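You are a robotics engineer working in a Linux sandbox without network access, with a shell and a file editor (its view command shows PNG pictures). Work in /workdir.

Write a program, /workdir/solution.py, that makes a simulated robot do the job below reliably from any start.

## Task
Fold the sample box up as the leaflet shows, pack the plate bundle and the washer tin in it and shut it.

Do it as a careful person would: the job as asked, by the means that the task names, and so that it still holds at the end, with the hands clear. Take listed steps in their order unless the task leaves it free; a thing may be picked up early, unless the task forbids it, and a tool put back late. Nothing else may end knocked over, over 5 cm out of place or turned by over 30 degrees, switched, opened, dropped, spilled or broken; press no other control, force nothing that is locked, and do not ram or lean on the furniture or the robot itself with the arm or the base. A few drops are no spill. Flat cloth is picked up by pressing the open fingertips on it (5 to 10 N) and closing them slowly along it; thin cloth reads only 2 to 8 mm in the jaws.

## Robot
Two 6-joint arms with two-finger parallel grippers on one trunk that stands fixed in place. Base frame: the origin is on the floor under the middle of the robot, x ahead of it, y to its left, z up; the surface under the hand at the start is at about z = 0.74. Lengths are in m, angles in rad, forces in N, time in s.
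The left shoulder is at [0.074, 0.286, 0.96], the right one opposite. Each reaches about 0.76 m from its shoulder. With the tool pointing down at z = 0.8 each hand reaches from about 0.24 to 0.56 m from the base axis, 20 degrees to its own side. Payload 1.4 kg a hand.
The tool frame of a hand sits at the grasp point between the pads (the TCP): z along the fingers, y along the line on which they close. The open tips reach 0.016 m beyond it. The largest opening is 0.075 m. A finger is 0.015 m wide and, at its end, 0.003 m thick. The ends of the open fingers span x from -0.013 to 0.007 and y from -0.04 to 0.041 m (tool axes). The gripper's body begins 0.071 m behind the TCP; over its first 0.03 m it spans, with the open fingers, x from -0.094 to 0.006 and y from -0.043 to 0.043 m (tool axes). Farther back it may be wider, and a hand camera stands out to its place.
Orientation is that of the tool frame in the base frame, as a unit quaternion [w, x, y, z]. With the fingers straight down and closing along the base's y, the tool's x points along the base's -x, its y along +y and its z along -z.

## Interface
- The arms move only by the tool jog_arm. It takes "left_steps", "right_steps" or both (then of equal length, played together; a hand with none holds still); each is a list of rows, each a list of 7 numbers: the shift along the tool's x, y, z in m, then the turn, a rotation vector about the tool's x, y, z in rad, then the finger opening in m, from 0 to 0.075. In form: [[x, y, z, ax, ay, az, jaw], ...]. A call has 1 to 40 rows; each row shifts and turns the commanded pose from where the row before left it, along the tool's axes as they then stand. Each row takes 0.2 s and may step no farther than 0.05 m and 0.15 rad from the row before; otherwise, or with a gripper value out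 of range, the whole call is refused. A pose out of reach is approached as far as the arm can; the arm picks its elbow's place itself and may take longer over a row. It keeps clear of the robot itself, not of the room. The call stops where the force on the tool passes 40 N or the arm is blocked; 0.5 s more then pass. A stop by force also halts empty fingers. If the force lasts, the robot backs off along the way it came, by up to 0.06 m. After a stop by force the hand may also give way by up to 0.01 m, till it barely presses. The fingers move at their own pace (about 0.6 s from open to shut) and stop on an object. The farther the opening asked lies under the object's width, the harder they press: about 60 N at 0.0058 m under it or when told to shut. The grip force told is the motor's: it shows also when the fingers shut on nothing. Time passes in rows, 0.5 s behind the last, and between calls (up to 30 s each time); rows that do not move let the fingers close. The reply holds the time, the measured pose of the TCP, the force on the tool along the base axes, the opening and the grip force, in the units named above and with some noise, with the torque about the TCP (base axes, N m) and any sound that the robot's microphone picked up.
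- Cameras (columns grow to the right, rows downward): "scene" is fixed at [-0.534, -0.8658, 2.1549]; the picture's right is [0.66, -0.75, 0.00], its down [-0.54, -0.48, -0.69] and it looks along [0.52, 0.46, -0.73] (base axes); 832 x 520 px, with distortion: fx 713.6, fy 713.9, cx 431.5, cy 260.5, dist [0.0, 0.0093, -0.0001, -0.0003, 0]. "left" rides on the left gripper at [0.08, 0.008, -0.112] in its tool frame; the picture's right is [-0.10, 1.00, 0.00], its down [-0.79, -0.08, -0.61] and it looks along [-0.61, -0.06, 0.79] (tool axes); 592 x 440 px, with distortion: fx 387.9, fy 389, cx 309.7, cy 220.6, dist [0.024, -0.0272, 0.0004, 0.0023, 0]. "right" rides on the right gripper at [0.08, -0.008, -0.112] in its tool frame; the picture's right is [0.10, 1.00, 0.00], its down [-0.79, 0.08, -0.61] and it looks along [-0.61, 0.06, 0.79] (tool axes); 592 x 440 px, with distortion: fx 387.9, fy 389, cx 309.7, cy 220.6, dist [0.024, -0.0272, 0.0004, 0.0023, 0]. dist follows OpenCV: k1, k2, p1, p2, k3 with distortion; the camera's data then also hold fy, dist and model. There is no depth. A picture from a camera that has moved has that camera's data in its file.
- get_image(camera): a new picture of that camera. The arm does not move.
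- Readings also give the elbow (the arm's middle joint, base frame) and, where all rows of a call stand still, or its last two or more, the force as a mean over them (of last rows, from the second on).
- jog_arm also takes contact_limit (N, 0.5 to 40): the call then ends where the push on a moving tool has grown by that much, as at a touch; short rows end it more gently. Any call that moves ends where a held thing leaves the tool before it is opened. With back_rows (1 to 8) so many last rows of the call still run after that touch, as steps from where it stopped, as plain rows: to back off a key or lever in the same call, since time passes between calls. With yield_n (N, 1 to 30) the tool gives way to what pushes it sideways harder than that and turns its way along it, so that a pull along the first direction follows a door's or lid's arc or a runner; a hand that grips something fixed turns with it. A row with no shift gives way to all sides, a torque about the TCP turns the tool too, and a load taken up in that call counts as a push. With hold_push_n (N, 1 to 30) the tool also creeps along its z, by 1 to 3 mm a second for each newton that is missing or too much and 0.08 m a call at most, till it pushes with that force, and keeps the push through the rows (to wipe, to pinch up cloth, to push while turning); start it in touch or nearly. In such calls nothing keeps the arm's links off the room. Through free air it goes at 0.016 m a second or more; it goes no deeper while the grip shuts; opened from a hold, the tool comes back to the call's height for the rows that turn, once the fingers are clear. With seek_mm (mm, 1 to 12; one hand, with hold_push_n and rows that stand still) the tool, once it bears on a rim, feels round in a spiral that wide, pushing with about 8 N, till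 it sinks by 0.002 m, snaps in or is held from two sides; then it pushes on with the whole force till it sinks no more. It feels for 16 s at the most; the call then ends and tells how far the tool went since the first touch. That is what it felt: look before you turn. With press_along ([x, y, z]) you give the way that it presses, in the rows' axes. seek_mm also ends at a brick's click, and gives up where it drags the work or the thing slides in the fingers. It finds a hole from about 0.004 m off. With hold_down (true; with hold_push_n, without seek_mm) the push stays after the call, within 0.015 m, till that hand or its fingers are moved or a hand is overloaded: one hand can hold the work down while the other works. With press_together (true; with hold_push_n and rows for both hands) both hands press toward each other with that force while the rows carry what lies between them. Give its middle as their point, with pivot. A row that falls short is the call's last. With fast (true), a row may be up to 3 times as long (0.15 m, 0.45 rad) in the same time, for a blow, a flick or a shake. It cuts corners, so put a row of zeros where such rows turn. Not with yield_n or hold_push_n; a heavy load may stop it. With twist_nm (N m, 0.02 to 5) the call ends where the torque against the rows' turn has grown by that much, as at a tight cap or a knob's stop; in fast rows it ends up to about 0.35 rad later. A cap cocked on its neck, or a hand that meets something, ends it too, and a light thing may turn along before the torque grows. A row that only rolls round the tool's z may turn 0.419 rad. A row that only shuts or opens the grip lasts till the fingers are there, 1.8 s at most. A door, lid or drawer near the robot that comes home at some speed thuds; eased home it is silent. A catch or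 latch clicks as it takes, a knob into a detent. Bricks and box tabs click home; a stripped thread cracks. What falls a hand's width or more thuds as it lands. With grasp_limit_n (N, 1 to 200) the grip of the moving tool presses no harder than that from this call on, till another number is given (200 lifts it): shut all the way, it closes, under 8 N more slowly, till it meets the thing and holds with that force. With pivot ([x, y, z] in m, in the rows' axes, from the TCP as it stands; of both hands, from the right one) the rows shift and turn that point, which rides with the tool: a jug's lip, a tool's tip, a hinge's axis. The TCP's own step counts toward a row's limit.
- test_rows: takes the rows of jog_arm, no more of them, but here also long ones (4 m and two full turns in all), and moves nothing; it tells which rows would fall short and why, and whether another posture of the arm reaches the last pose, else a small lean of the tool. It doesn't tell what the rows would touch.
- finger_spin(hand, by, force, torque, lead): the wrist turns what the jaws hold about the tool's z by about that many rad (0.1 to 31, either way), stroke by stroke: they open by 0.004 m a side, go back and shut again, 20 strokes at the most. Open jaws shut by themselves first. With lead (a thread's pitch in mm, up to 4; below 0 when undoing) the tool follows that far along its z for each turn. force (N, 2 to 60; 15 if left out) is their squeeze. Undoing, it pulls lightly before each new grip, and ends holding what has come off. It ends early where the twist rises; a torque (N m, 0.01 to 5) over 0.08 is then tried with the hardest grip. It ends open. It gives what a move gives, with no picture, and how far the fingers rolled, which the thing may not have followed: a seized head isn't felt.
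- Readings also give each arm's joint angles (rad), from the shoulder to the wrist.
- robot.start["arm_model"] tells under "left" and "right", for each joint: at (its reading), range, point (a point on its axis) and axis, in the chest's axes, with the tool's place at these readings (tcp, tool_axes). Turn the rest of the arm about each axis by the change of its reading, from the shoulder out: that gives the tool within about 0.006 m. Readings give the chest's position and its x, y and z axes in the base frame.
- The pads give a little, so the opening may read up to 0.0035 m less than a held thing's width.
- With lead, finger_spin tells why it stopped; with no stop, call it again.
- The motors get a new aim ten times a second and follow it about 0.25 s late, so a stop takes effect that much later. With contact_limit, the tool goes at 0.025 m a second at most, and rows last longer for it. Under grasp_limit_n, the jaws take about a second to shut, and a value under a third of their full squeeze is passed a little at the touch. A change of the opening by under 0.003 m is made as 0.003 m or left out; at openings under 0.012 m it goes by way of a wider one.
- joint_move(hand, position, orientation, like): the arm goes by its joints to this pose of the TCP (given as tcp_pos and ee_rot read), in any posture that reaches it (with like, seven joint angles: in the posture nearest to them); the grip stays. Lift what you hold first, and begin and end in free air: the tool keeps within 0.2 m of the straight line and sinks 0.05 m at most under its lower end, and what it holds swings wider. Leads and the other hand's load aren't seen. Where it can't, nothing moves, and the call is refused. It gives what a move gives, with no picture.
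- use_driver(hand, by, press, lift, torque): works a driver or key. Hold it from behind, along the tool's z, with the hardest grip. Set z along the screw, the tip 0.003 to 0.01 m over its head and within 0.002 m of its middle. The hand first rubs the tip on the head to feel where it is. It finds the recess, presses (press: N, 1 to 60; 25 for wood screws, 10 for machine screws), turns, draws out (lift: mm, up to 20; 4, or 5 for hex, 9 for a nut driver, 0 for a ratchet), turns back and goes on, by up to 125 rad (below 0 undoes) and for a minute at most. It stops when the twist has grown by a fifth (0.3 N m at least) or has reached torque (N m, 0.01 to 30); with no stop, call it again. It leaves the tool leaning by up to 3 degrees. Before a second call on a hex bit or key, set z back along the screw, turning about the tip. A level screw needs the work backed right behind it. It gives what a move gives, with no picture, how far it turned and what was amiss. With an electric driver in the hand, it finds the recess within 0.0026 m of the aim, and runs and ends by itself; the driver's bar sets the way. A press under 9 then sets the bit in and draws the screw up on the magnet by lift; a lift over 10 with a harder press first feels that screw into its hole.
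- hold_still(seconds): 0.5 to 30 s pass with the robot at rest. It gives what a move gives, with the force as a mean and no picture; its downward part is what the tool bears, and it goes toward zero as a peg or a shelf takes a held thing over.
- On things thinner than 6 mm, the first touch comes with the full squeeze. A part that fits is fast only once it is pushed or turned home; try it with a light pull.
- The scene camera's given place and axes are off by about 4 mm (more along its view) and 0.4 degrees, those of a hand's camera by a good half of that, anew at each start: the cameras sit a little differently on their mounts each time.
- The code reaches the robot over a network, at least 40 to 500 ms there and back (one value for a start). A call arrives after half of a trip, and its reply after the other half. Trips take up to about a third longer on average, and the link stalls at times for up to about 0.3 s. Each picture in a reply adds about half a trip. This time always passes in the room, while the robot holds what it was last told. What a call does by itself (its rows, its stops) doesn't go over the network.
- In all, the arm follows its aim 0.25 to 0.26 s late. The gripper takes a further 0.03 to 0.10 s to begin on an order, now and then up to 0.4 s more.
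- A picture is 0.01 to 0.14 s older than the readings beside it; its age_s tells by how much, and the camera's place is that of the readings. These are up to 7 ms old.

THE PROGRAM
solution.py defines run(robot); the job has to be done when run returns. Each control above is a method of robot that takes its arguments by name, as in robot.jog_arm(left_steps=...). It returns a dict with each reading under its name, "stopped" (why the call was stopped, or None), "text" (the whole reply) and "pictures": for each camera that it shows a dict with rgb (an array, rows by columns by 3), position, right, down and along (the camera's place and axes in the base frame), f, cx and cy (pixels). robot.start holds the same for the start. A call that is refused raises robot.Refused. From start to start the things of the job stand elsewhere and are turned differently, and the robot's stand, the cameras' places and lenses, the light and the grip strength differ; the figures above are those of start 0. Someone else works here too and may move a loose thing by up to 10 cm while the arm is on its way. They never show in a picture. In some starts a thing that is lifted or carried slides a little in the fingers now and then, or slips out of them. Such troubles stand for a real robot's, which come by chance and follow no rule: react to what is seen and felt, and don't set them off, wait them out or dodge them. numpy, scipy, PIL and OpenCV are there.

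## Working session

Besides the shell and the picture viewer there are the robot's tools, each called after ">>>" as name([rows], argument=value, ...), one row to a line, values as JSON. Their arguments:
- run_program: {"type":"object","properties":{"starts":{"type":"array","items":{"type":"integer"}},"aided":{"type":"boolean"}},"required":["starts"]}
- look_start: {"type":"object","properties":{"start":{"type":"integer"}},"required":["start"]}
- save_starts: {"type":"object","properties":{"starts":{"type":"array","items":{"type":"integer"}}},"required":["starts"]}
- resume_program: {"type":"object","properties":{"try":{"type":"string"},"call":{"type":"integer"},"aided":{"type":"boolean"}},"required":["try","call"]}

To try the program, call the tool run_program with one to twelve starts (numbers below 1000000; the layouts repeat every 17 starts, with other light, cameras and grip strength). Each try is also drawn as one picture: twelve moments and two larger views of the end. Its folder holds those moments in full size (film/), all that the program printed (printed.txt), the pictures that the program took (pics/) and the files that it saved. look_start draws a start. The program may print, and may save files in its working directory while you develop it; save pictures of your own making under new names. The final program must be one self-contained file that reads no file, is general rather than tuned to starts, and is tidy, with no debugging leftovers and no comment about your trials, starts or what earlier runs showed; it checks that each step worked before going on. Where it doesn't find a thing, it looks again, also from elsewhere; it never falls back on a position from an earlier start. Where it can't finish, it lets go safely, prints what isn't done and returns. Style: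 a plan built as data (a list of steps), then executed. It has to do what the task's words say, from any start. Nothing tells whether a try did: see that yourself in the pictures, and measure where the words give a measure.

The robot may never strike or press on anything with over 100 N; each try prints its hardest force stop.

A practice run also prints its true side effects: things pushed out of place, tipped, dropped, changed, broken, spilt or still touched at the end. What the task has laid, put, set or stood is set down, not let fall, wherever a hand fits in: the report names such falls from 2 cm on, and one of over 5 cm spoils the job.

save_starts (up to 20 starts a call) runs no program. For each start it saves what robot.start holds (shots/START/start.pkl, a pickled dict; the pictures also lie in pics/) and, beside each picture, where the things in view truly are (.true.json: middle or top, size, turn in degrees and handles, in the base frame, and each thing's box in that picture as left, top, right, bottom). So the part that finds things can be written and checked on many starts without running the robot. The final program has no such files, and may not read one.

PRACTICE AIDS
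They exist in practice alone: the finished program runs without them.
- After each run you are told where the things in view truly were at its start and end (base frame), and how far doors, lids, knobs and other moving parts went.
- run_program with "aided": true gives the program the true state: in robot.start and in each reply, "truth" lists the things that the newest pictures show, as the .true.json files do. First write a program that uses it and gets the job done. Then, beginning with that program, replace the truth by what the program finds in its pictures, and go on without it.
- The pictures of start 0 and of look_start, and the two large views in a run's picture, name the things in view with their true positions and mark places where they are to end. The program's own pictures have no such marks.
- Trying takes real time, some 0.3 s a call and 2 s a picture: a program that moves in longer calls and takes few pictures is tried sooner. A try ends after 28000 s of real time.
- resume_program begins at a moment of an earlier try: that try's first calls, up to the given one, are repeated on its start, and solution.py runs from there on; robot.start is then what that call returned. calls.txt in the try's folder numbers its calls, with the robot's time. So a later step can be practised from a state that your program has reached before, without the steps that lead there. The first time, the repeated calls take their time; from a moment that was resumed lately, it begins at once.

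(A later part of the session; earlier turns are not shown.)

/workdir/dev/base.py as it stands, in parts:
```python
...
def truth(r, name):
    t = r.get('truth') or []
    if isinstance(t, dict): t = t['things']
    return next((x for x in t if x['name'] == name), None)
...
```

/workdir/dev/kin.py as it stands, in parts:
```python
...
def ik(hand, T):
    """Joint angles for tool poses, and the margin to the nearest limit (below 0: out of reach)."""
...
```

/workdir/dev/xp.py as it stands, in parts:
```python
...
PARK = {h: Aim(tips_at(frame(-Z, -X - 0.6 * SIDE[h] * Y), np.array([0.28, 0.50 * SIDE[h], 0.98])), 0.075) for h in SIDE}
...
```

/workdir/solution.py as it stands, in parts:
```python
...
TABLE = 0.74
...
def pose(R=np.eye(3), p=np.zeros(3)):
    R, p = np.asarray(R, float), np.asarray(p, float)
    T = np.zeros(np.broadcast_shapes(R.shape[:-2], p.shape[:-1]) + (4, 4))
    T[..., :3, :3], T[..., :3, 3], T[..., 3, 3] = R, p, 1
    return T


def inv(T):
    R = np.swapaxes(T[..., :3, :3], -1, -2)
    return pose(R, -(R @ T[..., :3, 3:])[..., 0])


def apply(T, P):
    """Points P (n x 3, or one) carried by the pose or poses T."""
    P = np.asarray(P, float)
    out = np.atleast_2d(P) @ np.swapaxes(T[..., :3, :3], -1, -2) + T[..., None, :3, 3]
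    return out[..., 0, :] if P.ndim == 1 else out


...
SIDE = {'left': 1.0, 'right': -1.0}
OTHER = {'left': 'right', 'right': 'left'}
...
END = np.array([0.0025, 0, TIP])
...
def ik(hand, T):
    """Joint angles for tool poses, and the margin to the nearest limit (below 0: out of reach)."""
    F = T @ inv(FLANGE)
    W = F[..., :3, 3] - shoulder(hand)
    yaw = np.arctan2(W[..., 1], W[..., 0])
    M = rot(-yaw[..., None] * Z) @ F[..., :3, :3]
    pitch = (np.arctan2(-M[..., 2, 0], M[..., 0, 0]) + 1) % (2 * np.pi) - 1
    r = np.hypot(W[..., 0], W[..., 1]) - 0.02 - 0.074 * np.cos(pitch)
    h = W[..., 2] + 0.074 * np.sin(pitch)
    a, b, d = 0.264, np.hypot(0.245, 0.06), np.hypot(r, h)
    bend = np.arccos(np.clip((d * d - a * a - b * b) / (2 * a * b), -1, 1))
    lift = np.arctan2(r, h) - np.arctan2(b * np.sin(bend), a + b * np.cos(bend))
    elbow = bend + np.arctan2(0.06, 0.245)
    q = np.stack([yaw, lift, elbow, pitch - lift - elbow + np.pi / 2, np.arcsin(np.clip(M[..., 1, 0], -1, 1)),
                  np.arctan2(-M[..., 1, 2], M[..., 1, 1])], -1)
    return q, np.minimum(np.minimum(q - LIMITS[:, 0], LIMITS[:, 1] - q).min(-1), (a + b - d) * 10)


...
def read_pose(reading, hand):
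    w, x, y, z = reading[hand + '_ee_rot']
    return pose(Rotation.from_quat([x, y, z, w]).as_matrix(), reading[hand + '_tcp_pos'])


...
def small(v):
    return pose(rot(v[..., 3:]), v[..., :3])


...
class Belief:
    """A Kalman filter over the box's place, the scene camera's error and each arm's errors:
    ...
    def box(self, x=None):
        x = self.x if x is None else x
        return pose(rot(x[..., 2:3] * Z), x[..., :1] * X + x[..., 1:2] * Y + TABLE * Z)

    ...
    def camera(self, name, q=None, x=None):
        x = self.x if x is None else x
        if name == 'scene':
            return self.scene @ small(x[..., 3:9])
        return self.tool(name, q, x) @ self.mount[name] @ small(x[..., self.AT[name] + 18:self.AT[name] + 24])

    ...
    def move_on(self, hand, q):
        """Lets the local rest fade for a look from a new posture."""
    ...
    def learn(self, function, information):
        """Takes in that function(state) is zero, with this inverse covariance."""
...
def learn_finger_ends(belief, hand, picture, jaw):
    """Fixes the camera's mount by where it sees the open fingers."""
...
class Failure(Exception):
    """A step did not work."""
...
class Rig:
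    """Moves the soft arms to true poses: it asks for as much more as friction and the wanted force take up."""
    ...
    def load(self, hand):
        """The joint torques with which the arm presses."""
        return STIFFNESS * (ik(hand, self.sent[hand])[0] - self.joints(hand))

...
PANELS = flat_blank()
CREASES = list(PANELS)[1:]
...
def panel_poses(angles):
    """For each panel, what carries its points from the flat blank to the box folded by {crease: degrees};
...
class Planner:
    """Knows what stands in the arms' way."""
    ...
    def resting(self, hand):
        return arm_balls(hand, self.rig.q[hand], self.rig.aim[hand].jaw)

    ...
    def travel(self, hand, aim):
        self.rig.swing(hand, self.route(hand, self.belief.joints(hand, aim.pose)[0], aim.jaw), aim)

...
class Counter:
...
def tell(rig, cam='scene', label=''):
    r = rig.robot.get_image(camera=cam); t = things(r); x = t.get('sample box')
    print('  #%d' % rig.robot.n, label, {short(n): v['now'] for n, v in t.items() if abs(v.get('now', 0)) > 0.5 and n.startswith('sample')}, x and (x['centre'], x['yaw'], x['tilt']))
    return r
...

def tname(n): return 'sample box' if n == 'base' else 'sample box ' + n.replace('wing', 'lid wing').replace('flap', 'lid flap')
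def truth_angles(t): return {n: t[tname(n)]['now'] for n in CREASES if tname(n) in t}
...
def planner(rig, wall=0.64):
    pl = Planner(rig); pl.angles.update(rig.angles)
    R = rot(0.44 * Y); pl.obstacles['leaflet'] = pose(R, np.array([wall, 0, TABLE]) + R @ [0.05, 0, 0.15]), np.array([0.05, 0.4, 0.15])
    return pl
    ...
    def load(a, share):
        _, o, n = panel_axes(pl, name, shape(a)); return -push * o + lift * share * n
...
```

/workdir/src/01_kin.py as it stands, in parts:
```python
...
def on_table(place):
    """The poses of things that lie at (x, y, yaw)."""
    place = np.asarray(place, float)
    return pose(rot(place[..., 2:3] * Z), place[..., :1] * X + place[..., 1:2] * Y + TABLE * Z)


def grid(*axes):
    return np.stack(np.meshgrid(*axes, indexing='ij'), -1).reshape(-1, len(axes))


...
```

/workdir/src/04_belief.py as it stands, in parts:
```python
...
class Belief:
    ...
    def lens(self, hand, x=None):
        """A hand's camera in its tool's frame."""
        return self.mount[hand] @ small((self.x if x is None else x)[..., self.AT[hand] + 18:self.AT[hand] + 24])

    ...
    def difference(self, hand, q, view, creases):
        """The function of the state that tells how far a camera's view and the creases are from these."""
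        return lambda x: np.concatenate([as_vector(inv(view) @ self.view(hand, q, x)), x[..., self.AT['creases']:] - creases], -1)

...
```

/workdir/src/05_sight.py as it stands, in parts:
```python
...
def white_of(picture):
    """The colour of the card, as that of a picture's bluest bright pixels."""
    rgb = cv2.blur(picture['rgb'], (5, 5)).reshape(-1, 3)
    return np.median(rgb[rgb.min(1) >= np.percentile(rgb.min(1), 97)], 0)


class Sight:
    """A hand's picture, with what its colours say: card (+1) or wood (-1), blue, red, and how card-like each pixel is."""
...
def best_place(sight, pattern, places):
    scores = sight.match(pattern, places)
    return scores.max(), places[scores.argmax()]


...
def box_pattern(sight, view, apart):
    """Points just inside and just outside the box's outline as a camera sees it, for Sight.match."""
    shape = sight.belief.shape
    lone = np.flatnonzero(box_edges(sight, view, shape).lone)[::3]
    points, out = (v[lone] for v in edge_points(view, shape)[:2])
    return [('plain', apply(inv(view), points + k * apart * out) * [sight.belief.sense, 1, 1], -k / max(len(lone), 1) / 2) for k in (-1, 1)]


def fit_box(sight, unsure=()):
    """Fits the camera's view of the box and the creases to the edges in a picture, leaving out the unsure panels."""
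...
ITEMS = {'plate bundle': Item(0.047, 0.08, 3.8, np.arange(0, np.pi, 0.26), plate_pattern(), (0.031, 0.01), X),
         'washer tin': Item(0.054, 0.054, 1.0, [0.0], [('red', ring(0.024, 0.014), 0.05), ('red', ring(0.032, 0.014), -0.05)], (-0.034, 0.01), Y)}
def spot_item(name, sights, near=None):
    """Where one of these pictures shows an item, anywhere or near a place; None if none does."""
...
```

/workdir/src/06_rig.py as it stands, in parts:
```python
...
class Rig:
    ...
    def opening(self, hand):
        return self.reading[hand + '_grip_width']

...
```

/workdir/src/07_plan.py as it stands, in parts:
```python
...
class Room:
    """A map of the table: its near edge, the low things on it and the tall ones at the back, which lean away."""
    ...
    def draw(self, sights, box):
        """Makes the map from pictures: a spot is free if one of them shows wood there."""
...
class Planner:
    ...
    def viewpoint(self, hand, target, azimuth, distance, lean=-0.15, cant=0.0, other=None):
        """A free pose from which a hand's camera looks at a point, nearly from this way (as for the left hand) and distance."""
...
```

```bash
cd /workdir; cat > src/08_eyes.py <<'E'


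# ---------------------------------------------------------------- looking

OVERVIEWS = [{'left': ([0.4, 0.36, TABLE], 2.9, 0.48, 0.2), 'right': ([0.4, 0.0, TABLE], 2.2, 0.48, 0.0)},
             {'left': ([0.4, 0.08, TABLE], 2.2, 0.48, 0.0), 'right': ([0.42, -0.32, TABLE], 2.9, 0.48, 0.2)}]
CALIBRATIONS = [(1.6, 0.3, 0.45, 0.0), (1.3, 0.33, -0.3, 0.1), (3.1, 0.3, 0.3, -0.4), (4.6, 0.3, 0.4, 0.0)]


def carried_by(names):
    """These panels with all that hang on them."""
    names = list(names)
    for name in CREASES:
        if PANELS[name].parent in names and name not in names:
            names.append(name)
    return names


class Eyes:
    """Keeps the belief and the map up with what the hands' cameras see."""

    def __init__(self, rig, planner):
        self.rig, self.belief, self.planner, self.room = rig, rig.belief, planner, planner.room
        self.white = {}

    def sight(self, hand):
        picture = self.rig.robot.get_image(camera=hand)['pictures'][hand]
        if hand not in self.white:
            self.white[hand] = white_of(picture)
        return Sight(self.belief, hand, picture, self.white[hand], self.rig.opening(hand), self.planner.resting(OTHER[hand]))

    def visit(self, views):
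        """Takes a picture for each of {hand: arguments of Planner.viewpoint}."""
        aims = {}
        for hand, view in views.items():
            aims[hand] = self.planner.viewpoint(hand, *view, other=aims.get(OTHER[hand]))
        self.planner.travel(aims)
        sights = [self.sight(hand) for hand in views]
        for sight in sights:
            learn_finger_ends(self.belief, sight.hand, sight.picture, self.rig.opening(sight.hand))
        return sights

    def register(self, sight, unsure=()):
        """Learns from a picture, if the box's edges in it fit."""
        self.belief.move_on(sight.hand, sight.q)
        fit = fit_box(sight, unsure)
        if fit is None or fit.found.sum() < max(20, 0.5 * fit.shown.sum()):
            return None
        self.belief.learn(self.belief.difference(sight.hand, sight.q, fit.view, fit.creases), fit.information)
        return fit

    def find_blank(self, sights):
        places = grid(np.arange(0.2, 0.6, 0.015), np.arange(-0.3, 0.36, 0.015), np.arange(0, 2 * np.pi, 0.07))
        self.belief.sense = 1.0
        pattern = box_pattern(sights[0], inv(sights[0].camera()) @ on_table([0.4, 0.1, np.pi]), 0.014)
        found = sorted(((*best_place(sight, pattern, places), sight) for sight in sights), key=lambda f: -f[0])
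        for _, place, sight in found:
            self.belief.sense = -np.sign(np.cos(place[2]))
            self.belief.place(place, 0.05, 0.1)
            if self.register(sight):
                return [other for *_, other in found if other is not sight]
        raise Failure('the blank is not to be seen')

    def spot_items(self, sights):
        for name in ITEMS:
            place = spot_item(name, sights, self.room.items.get(name))
            if place is not None:
                self.room.items[name] = place

    def survey(self):
        """Finds the blank and the items, maps the table, and learns the arms' errors from views of the blank."""
        sights = [sight for views in OVERVIEWS for sight in self.visit(views)]
        for sight in self.find_blank(sights):
            self.register(sight)
        self.spot_items(sights)
        self.room.draw(sights, self.belief.box())
        for view in CALIBRATIONS:
            ends = sorted(apply(self.belief.box(), np.array([[0, -0.07, 0], [0, 0.22, 0]])), key=lambda p: -p[1])
            for sight in self.visit({hand: (end, *view) for hand, end in zip(SIDE, ends)}):
                self.register(sight)
                sights.append(sight)
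        self.spot_items(sights)
        self.room.draw(sights, self.belief.box())
E
cat > dev/wrap.py <<'E'


# ================================================================ development wrapper
import pickle, time, os, traceback
np.set_printoptions(precision=1, suppress=True, linewidth=220)
class Counter:
    def __init__(s, r, n=0): s.r, s.n, s.start, s.Refused, s.truth, s.t, s.fresh = r, n, r.start, r.Refused, {}, 0, {}
    def __getattr__(s, k):
        f = getattr(s.r, k)
        def g(**kw):
            s.n += 1
            try: r = f(**kw)
            except s.Refused as e: print('  !! #%d refused' % s.n, k, str(e)[:150]); raise
            s.t = r.get('time', s.t)
            if r.get('stopped'): print('  !! #%d' % s.n, r['stopped'][:100])
            for l in r['text'].split('\n'):
                if any(w in l.lower() for w in ('sound', 'click', 'thud', 'hear', 'crack', 'out of reach')): print('  ** #%d' % s.n, l[:120])
            if k == 'get_image': s.fresh = things(r); s.truth.update(s.fresh)
            return r
        return g
def things(r):
    t = r.get('truth') or []
    return {x['name']: x for x in (t['things'] if isinstance(t, dict) else t)}
def tname(n, sense):
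    if n == 'base': return 'sample box'
    a, b = ('right', 'left') if sense > 0 else ('left', 'right')
    return 'sample box ' + n.replace('wing', 'lid wing').replace('flap', 'lid flap').replace('near', a).replace('far', b)
def ab(n): return ''.join(w[0] for w in n.split()) if ' ' in n else n
def truth_angles(t, sense): return {n: t[tname(n, sense)]['now'] for n in CREASES if tname(n, sense) in t}
def truth_place(belief, t, angles):
    P = panel_poses(angles); A = []; W = []
    for n, p in PANELS.items():
        if tname(n, belief.sense) in t:
            x = t[tname(n, belief.sense)]
            A.append((apply(P[p.parent], p.hinge)[:2] if p.parent else np.zeros(2)) * [belief.sense, 1]); W.append(x.get('pivot', x['centre'])[:2])
    if len(A) < 3: return None
    A = np.array(A) @ [1, 1j]; W = np.array(W) @ [1, 1j]
    r = ((W - W.mean()) * (A - A.mean()).conj()).sum(); r /= abs(r); c = W.mean() - r * A.mean()
    return np.array([c.real, c.imag, belief.x[2] + (np.angle(r) - belief.x[2] + np.pi) % (2 * np.pi) - np.pi])
SIGHTS = []
_sight = Eyes.sight
def sight_logged(self, hand):
    before = pickle.dumps(self.belief.__dict__); s = _sight(self, hand); s.n = self.rig.robot.n; s.truth = dict(self.rig.robot.fresh)
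    pickle.dump(dict(belief=before, hand=hand, n=s.n, white=self.white[hand], jaw=self.rig.opening(hand), other=self.planner.resting(OTHER[hand]), truth=s.truth,
                     items=dict(self.room.items), picture={k: v for k, v in s.picture.items() if k != 'rgb'}), open('sight%04d.pkl' % s.n, 'wb'))
    return s
Eyes.sight = sight_logged
_register = Eyes.register
def register_logged(self, sight, unsure=(), *a, **k):
    b = self.belief; tip = apply(inv(b.lens(sight.hand)), END); V = sight.view(); t0 = time.process_time()
    fit = _register(self, sight, unsure, *a, **k)
    d = (apply(inv(sight.view()), tip) - apply(inv(V), tip)) * 1000
    print('    fit #%d %s' % (sight.n, sight.hand[0]), '%d/%d' % (fit.found.sum(), fit.shown.sum()) if fit else 'NONE', d, '%.1fs' % (time.process_time() - t0))
    return fit
Eyes.register = register_logged
def report(rig, room, label=''):
    b = rig.belief; t = rig.robot.truth; A = truth_angles(t, b.sense); S = b.shape; p = truth_place(b, rig.robot.fresh, {**S, **A})
    print('  #%d %.0fs cpu%.0f' % (rig.robot.n, rig.robot.t, time.process_time()), label, 'box', b.x[:3] * [1000, 1000, 57.3], 'err', None if p is None else (b.x[:3] - p) * [1000, 1000, 57.3], 'tilt', t.get('sample box', {}).get('tilt'))
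    print('     ', ' '.join('%s %.0f%s' % (ab(n), S[n], '(%.0f%s)' % (A[n], '!!' * int(abs(A[n] - S[n]) > 6)) if n in A else '') for n in CREASES if max(abs(S[n]), abs(A.get(n, 0))) > 2))
def report_items(rig, room):
    t = rig.robot.truth
    for n in ITEMS: print('     ', n, room.items[n] * [1000, 1000, 57.3] if n in room.items else None, n in t and (t[n]['centre'], t[n]['yaw'], t[n].get('tilt')))
def save_map(room, name='map.png'):
    cv2.imwrite(name, np.dstack([(room.low == 0) * 150, np.broadcast_to((room.XS < room.edge)[:, None], room.low.shape) * 100, (room.tall == 0) * 255]).astype(np.uint8)[::-1, ::-1])
E
cat > dev/t1.py <<'E'
def run(robot):
    robot = Counter(robot); rig = Rig(robot, Belief(robot.start)); room = Room(); planner = Planner(rig, room); eyes = Eyes(rig, planner)
    try: eyes.survey()
    finally: report(rig, room); report_items(rig, room); print('edge', room.edge); save_map(room)
E
cat > dev/mk.sh <<'E'
#!/bin/bash
cd /workdir; cat src/[01]*.py "$@" > solution.py; python3 -m py_compile solution.py && wc -l solution.py
E
chmod +x dev/mk.sh; dev/mk.sh dev/wrap.py dev/t1.py
cat > dev/fake.py <<'E'
import pickle, sys, numpy as np
sys.path.insert(0,'/workdir')
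import solution as S
class Fake:
    class Refused(Exception): pass
    def __init__(s, n):
        s.start = pickle.load(open(f'/workdir/shots/{n}/start.pkl','rb')); s.T={h:S.read_pose(s.start,h) for h in S.SIDE}; s.w={h:0.075 for h in S.SIDE}; s.t=0
    def reading(s):
        r=dict(s.start); r['stopped']=None; r['text']=''; r['time']=s.t
        for h in S.SIDE:
            x,y,z,w=S.Rotation.from_matrix(s.T[h][:3,:3]).as_quat(); r[h+'_ee_rot']=[w,x,y,z]; r[h+'_tcp_pos']=s.T[h][:3,3]; r[h+'_grip_width']=s.w[h]
        return r
    def joint_move(s,**k): s.t+=1; return s.reading()
    def hold_still(s,seconds): s.t+=seconds; return s.reading()
    def jog_arm(s,**k):
        n=0
        for h in S.SIDE:
            for row in k.get(h+'_steps',[]):
                assert np.linalg.norm(row[:3])<=0.05 and np.linalg.norm(row[3:6])<=0.15 and 0<=row[6]<=0.075,row
                s.T[h]=s.T[h]@S.small(np.array(row[:6])); s.w[h]=row[6]
            n=max(n,len(k.get(h+'_steps',[])))
        s.t+=0.2*n+0.8; return s.reading()
    def get_image(s,camera): return s.reading()
E
cd /workdir/v && python3 - <<'E'
import sys; sys.path.insert(0,'/workdir/dev'); from fake import *
import time
for n in (11,16):
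    r=S.Counter(Fake(n)); rig=S.Rig(r,S.Belief(r.start)); room=S.Room(); pl=S.Planner(rig,room); eyes=S.Eyes(rig,pl)
    t=time.time()
    for views in S.OVERVIEWS:
        ss=eyes.visit(views); print(r.t,[ (rig.aim[h].pose[:3,3]*1000, rig.aim[h].pose[:3,0]) for h in S.SIDE], time.time()-t)
    rig.belief.place([0.43,0.1,np.pi])
    for view in S.CALIBRATIONS:
        ends = sorted(S.apply(rig.belief.box(), np.array([[0, -0.07, 0], [0, 0.22, 0]])), key=lambda p: -p[1])
        eyes.visit({hand: (end, *view) for hand, end in zip(S.SIDE, ends)}); print(r.t,[ (rig.aim[h].pose[:3,3]*1000, rig.aim[h].pose[:3,2],rig.aim[h].pose[:3,0]) for h in S.SIDE], time.time()-t)
E
```

```text
1220 solution.py
6.4 [(array([282.1, 501.3, 996. ]), array([-0.9, -0.5,  0. ])), (array([ 255. , -109.6, 1032.8]), array([-0.8, -0.6, -0.1]))] 0.13282036781311035
10.8 [(array([ 257.1,  190.7, 1033. ]), array([-0.8,  0.6, -0.1])), (array([ 282.1, -501.3,  996. ]), array([-0.9,  0.5,  0. ]))] 0.21508145332336426
20.400000000000002 [(array([420.2, 153. , 903.8]), array([ 0.1,  0.4, -0.9]), array([0.2, 0.9, 0.4])), (array([362. , -80.8, 930.9]), array([ 0.6, -0.4, -0.7]), array([ 0.6, -0.4,  0.7]))] 0.6037232875823975
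25.6 [(array([415.2, 288.3, 894. ]), array([-0. , -0.3, -1. ]), array([-0.2,  0.9, -0.3])), (array([ 414.9, -239.4,  895.4]), array([-0. ,  0.3, -1. ]), array([-0.2, -0.9, -0.3]))] 0.6802477836608887
31.6 [(array([368. , 130.3, 887.7]), array([ 0.1,  0.4, -0.9]), array([-0.8,  0.5,  0.1])), (array([ 282.1, -501.3,  996. ]), array([-0., -0., -1.]), array([-0.9,  0.5,  0. ]))] 0.7592840194702148
38.800000000000004 [(array([434.3, 181.2, 904.6]), array([ 0.1, -0.4, -0.9]), array([ 0.1, -0.9,  0.4])), (array([ 436.9, -127.3,  946.3]), array([-0. ,  0.4, -0.9]), array([-0.1,  0.9,  0.4]))] 0.839724063873291
5.2 [(array([282.1, 501.3, 996. ]), array([-0.9, -0.5,  0. ])), (array([ 256.8, -109.6, 1032.9]), array([-0.8, -0.6, -0.1]))] 0.10936284065246582
9.600000000000001 [(array([ 254.5,  187.6, 1033.1]), array([-0.8,  0.6, -0.1])), (array([ 282.1, -501.3,  996. ]), array([-0.9,  0.5,  0. ]))] 0.18884921073913574
19.400000000000002 [(array([416.1, 153.8, 903.9]), array([ 0.1,  0.4, -0.9]), array([0.2, 0.9, 0.4])), (array([363.4, -83.6, 931. ]), array([ 0.6, -0.4, -0.7]), array([ 0.6, -0.4,  0.7]))] 0.5073325634002686
24.6 [(array([411.1, 287.5, 894.5]), array([-0. , -0.3, -1. ]), array([-0.2,  0.9, -0.3])), (array([ 412.9, -240.4,  893.2]), array([-0. ,  0.3, -1. ]), array([-0.2, -0.9, -0.3]))] 0.5858306884765625
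30.6 [(array([365.8, 127.1, 886.1]), array([ 0.1,  0.4, -0.9]), array([-0.8,  0.5,  0.1])), (array([ 282.1, -501.3,  996. ]), array([-0., -0., -1.]), array([-0.9,  0.5,  0. ]))] 0.6639199256896973
37.800000000000004 [(array([438.8, 179.4, 944.6]), array([ 0.1, -0.4, -0.9]), array([ 0.1, -0.9,  0.4])), (array([ 438.1, -124.6,  945.4]), array([-0. ,  0.4, -0.9]), array([-0.1,  0.9,  0.4]))] 0.7438817024230957
```

```bash
cd /workdir/v && python3 - <<'E'
import sys; sys.path.insert(0,'/workdir/dev'); from fake import *
r=S.Counter(Fake(11)); rig=S.Rig(r,S.Belief(r.start)); room=S.Room(); pl=S.Planner(rig,room)
for tg in ([0.42,0.33,0.74],[0.42,0.05,0.74]):
  for az in (1.6,2.2,2.9,3.8):
    for d,lean in ((0.42,0),(0.48,-0.15),(0.48,0)):
        a=pl.viewpoint('left',np.array(tg),az,d,lean); 
        print(tg,az,d,lean,'PARK' if a is S.PARK['left'] else (S.apply(a.pose,rig.belief.lens('left')[:3,3])*1000,a.pose[:3,2],a.pose[:3,0], '%.2f'%S.ik('left',a.pose)[1]))
E
```

```text
[0.42, 0.33, 0.74] 1.6 0.42 0 (array([ 297.9,  538.8, 1083.4]), array([ 0.1, -0.1, -1. ]), array([-0.5,  0.9, -0.1]), '0.18')
[0.42, 0.33, 0.74] 1.6 0.48 -0.15 (array([ 135.6,  501.1, 1086.7]), array([ 0.3, -0.2, -1. ]), array([-0.8,  0.5, -0.3]), '0.17')
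[0.42, 0.33, 0.74] 1.6 0.48 0 (array([ 183.1,  472.5, 1132.4]), array([ 0.1, -0.1, -1. ]), array([-0.8,  0.5, -0.1]), '0.06')
[0.42, 0.33, 0.74] 2.2 0.42 0 (array([ 233.7,  484.2, 1083.4]), array([ 0.1, -0.1, -1. ]), array([-0.8,  0.6, -0.1]), '0.26')
[0.42, 0.33, 0.74] 2.2 0.48 -0.15 (array([ 119.9,  471.9, 1086.7]), array([ 0.3, -0.1, -1. ]), array([-0.9,  0.4, -0.3]), '0.18')
[0.42, 0.33, 0.74] 2.2 0.48 0 (array([ 148.6,  382.6, 1132.4]), array([ 0.1, -0. , -1. ]), array([-1. ,  0.2, -0.1]), '0.09')
[0.42, 0.33, 0.74] 2.9 0.42 0 (array([ 185.2,  387.9, 1083.4]), array([ 0.1, -0. , -1. ]), array([-1. ,  0.2, -0.1]), '0.31')
[0.42, 0.33, 0.74] 2.9 0.48 -0.15 (array([  88.1,  327.2, 1086.7]), array([ 0.3,  0. , -1. ]), array([-1. , -0. , -0.3]), '0.22')
[0.42, 0.33, 0.74] 2.9 0.48 0 (array([ 143.6,  327.7, 1132.4]), array([ 0.1,  0. , -1. ]), array([-1. , -0. , -0.1]), '0.10')
[0.42, 0.33, 0.74] 3.8 0.42 0 (array([ 228.7,  182. , 1083.4]), array([ 0.1,  0.1, -1. ]), array([-0.8, -0.6, -0.1]), '0.28')
[0.42, 0.33, 0.74] 3.8 0.48 -0.15 (array([ 115.4,  198.2, 1086.7]), array([ 0.3,  0.1, -1. ]), array([-0.9, -0.4, -0.3]), '0.21')
[0.42, 0.33, 0.74] 3.8 0.48 0 (array([ 166.3,  220.2, 1132.4]), array([ 0.1,  0.1, -1. ]), array([-0.9, -0.4, -0.1]), '0.09')
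[0.42, 0.05, 0.74] 1.6 0.42 0 (array([ 353.3,  282.5, 1083.4]), array([ 0. , -0.1, -1. ]), array([-0.3,  1. , -0.1]), '0.25')
[0.42, 0.05, 0.74] 1.6 0.48 -0.15 (array([ 328.5,  369.1, 1086.7]), array([ 0.1, -0.3, -1. ]), array([-0.3,  0.9, -0.3]), '0.22')
[0.42, 0.05, 0.74] 1.6 0.48 0 (array([ 225.8,  246.7, 1132.4]), array([ 0.1, -0.1, -1. ]), array([-0.7,  0.7, -0.1]), '0.14')
[0.42, 0.05, 0.74] 2.2 0.42 0 (array([ 277.7,  245.5, 1083.4]), array([ 0.1, -0.1, -1. ]), array([-0.6,  0.8, -0.1]), '0.31')
[0.42, 0.05, 0.74] 2.2 0.48 -0.15 (array([ 224.6,  318.4, 1086.7]), array([ 0.2, -0.2, -1. ]), array([-0.6,  0.8, -0.3]), '0.33')
[0.42, 0.05, 0.74] 2.2 0.48 0 (array([ 207.1,  226.3, 1132.4]), array([ 0.1, -0.1, -1. ]), array([-0.8,  0.6, -0.1]), '0.14')
[0.42, 0.05, 0.74] 2.9 0.42 0 (array([ 185.2,  107.9, 1083.4]), array([ 0.1, -0. , -1. ]), array([-1. ,  0.2, -0.1]), '0.30')
[0.42, 0.05, 0.74] 2.9 0.48 -0.15 (array([  97.7,  129.4, 1086.7]), array([ 0.3, -0.1, -1. ]), array([-0.9,  0.2, -0.3]), '0.32')
[0.42, 0.05, 0.74] 2.9 0.48 0 (array([ 176.3,  180.5, 1132.4]), array([ 0.1, -0.1, -1. ]), array([-0.9,  0.5, -0.1]), '0.14')
[0.42, 0.05, 0.74] 3.8 0.42 0 (array([ 181.2,   11.8, 1083.4]), array([ 0.1,  0. , -1. ]), array([-1. , -0.2, -0.1]), '0.21')
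[0.42, 0.05, 0.74] 3.8 0.48 -0.15 (array([  89.4,   80.4, 1086.7]), array([ 0.3, -0. , -1. ]), array([-1. ,  0.1, -0.3]), '0.28')
[0.42, 0.05, 0.74] 3.8 0.48 0 (array([ 159.6,  142.6, 1132.4]), array([ 0.1, -0.1, -1. ]), array([-0.9,  0.3, -0.1]), '0.13')
```

```bash
cd /workdir; python3 - <<'E'
p='/workdir/src/08_eyes.py'; s=open(p).read()
old=s[s.index("OVERVIEWS = "):s.index("CALIBRATIONS =")]
s=s.replace(old,"OVERVIEWS = [{h: (np.array([0.42, y * SIDE[h], TABLE]), azimuth, 0.42, 0.0) for h in SIDE} for y, azimuth in ((0.3, 3.6), (0.08, 2.0))]\n")
s=s.replace("(3.1, 0.3, 0.3, -0.4), (4.6, 0.3, 0.4, 0.0)]","(2.9, 0.3, 0.1, 0.4), (4.6, 0.3, 0.4, 0.0)]")
open(p,'w').write(s)
E
dev/mk.sh dev/wrap.py dev/t1.py; cd /workdir/v && python3 - <<'E'
import sys; sys.path.insert(0,'/workdir/dev'); from fake import *
import time
for n in (16,):
    r=S.Counter(Fake(n)); rig=S.Rig(r,S.Belief(r.start)); room=S.Room(); pl=S.Planner(rig,room); eyes=S.Eyes(rig,pl)
    t=time.time()
    for views in S.OVERVIEWS:
        ss=eyes.visit(views); print(r.t,[ (rig.aim[h].pose[:3,3]*1000, rig.aim[h].pose[:3,0]) for h in S.SIDE], time.time()-t)
    rig.belief.place([0.43,0.1,np.pi])
    for view in S.CALIBRATIONS:
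        ends = sorted(S.apply(rig.belief.box(), np.array([[0, -0.07, 0], [0, 0.22, 0]])), key=lambda p: -p[1])
        eyes.visit({hand: (end, *view) for hand, end in zip(S.SIDE, ends)}); print(r.t,[ (rig.aim[h].pose[:3,3]*1000, rig.aim[h].pose[:3,2],rig.aim[h].pose[:3,0]) for h in S.SIDE], time.time()-t)
E
```

```text
1219 solution.py
4.2 [(array([292.6, 228.3, 984.4]), array([-0.9, -0.4, -0.1])), (array([ 292.5, -229.3,  983.8]), array([-0.9,  0.4, -0.1]))] 0.12105655670166016
7.6000000000000005 [(array([350.1, 208.7, 984.1]), array([-0.4,  0.9, -0.1])), (array([ 351.3, -212. ,  983.2]), array([-0.4, -0.9, -0.1]))] 0.21200108528137207
14.400000000000002 [(array([416.1, 153.8, 903.9]), array([ 0.1,  0.4, -0.9]), array([0.2, 0.9, 0.4])), (array([363.4, -83.6, 931. ]), array([ 0.6, -0.4, -0.7]), array([ 0.6, -0.4,  0.7]))] 0.5285427570343018
19.6 [(array([411.1, 287.5, 894.5]), array([-0. , -0.3, -1. ]), array([-0.2,  0.9, -0.3])), (array([ 412.9, -240.4,  893.2]), array([-0. ,  0.3, -1. ]), array([-0.2, -0.9, -0.3]))] 0.6147370338439941
22.8 [(array([375.6, 234.9, 926.6]), array([-0.1, -0.4, -0.9]), array([-1. , -0. ,  0.1])), (array([ 372.7, -187.1,  925.7]), array([-0.1,  0.4, -0.9]), array([-1. ,  0. ,  0.1]))] 0.6951990127563477
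26.6 [(array([438.8, 179.4, 944.6]), array([ 0.1, -0.4, -0.9]), array([ 0.1, -0.9,  0.4])), (array([ 438.1, -124.6,  945.4]), array([-0. ,  0.4, -0.9]), array([-0.1,  0.9,  0.4]))] 0.7863380908966064
```

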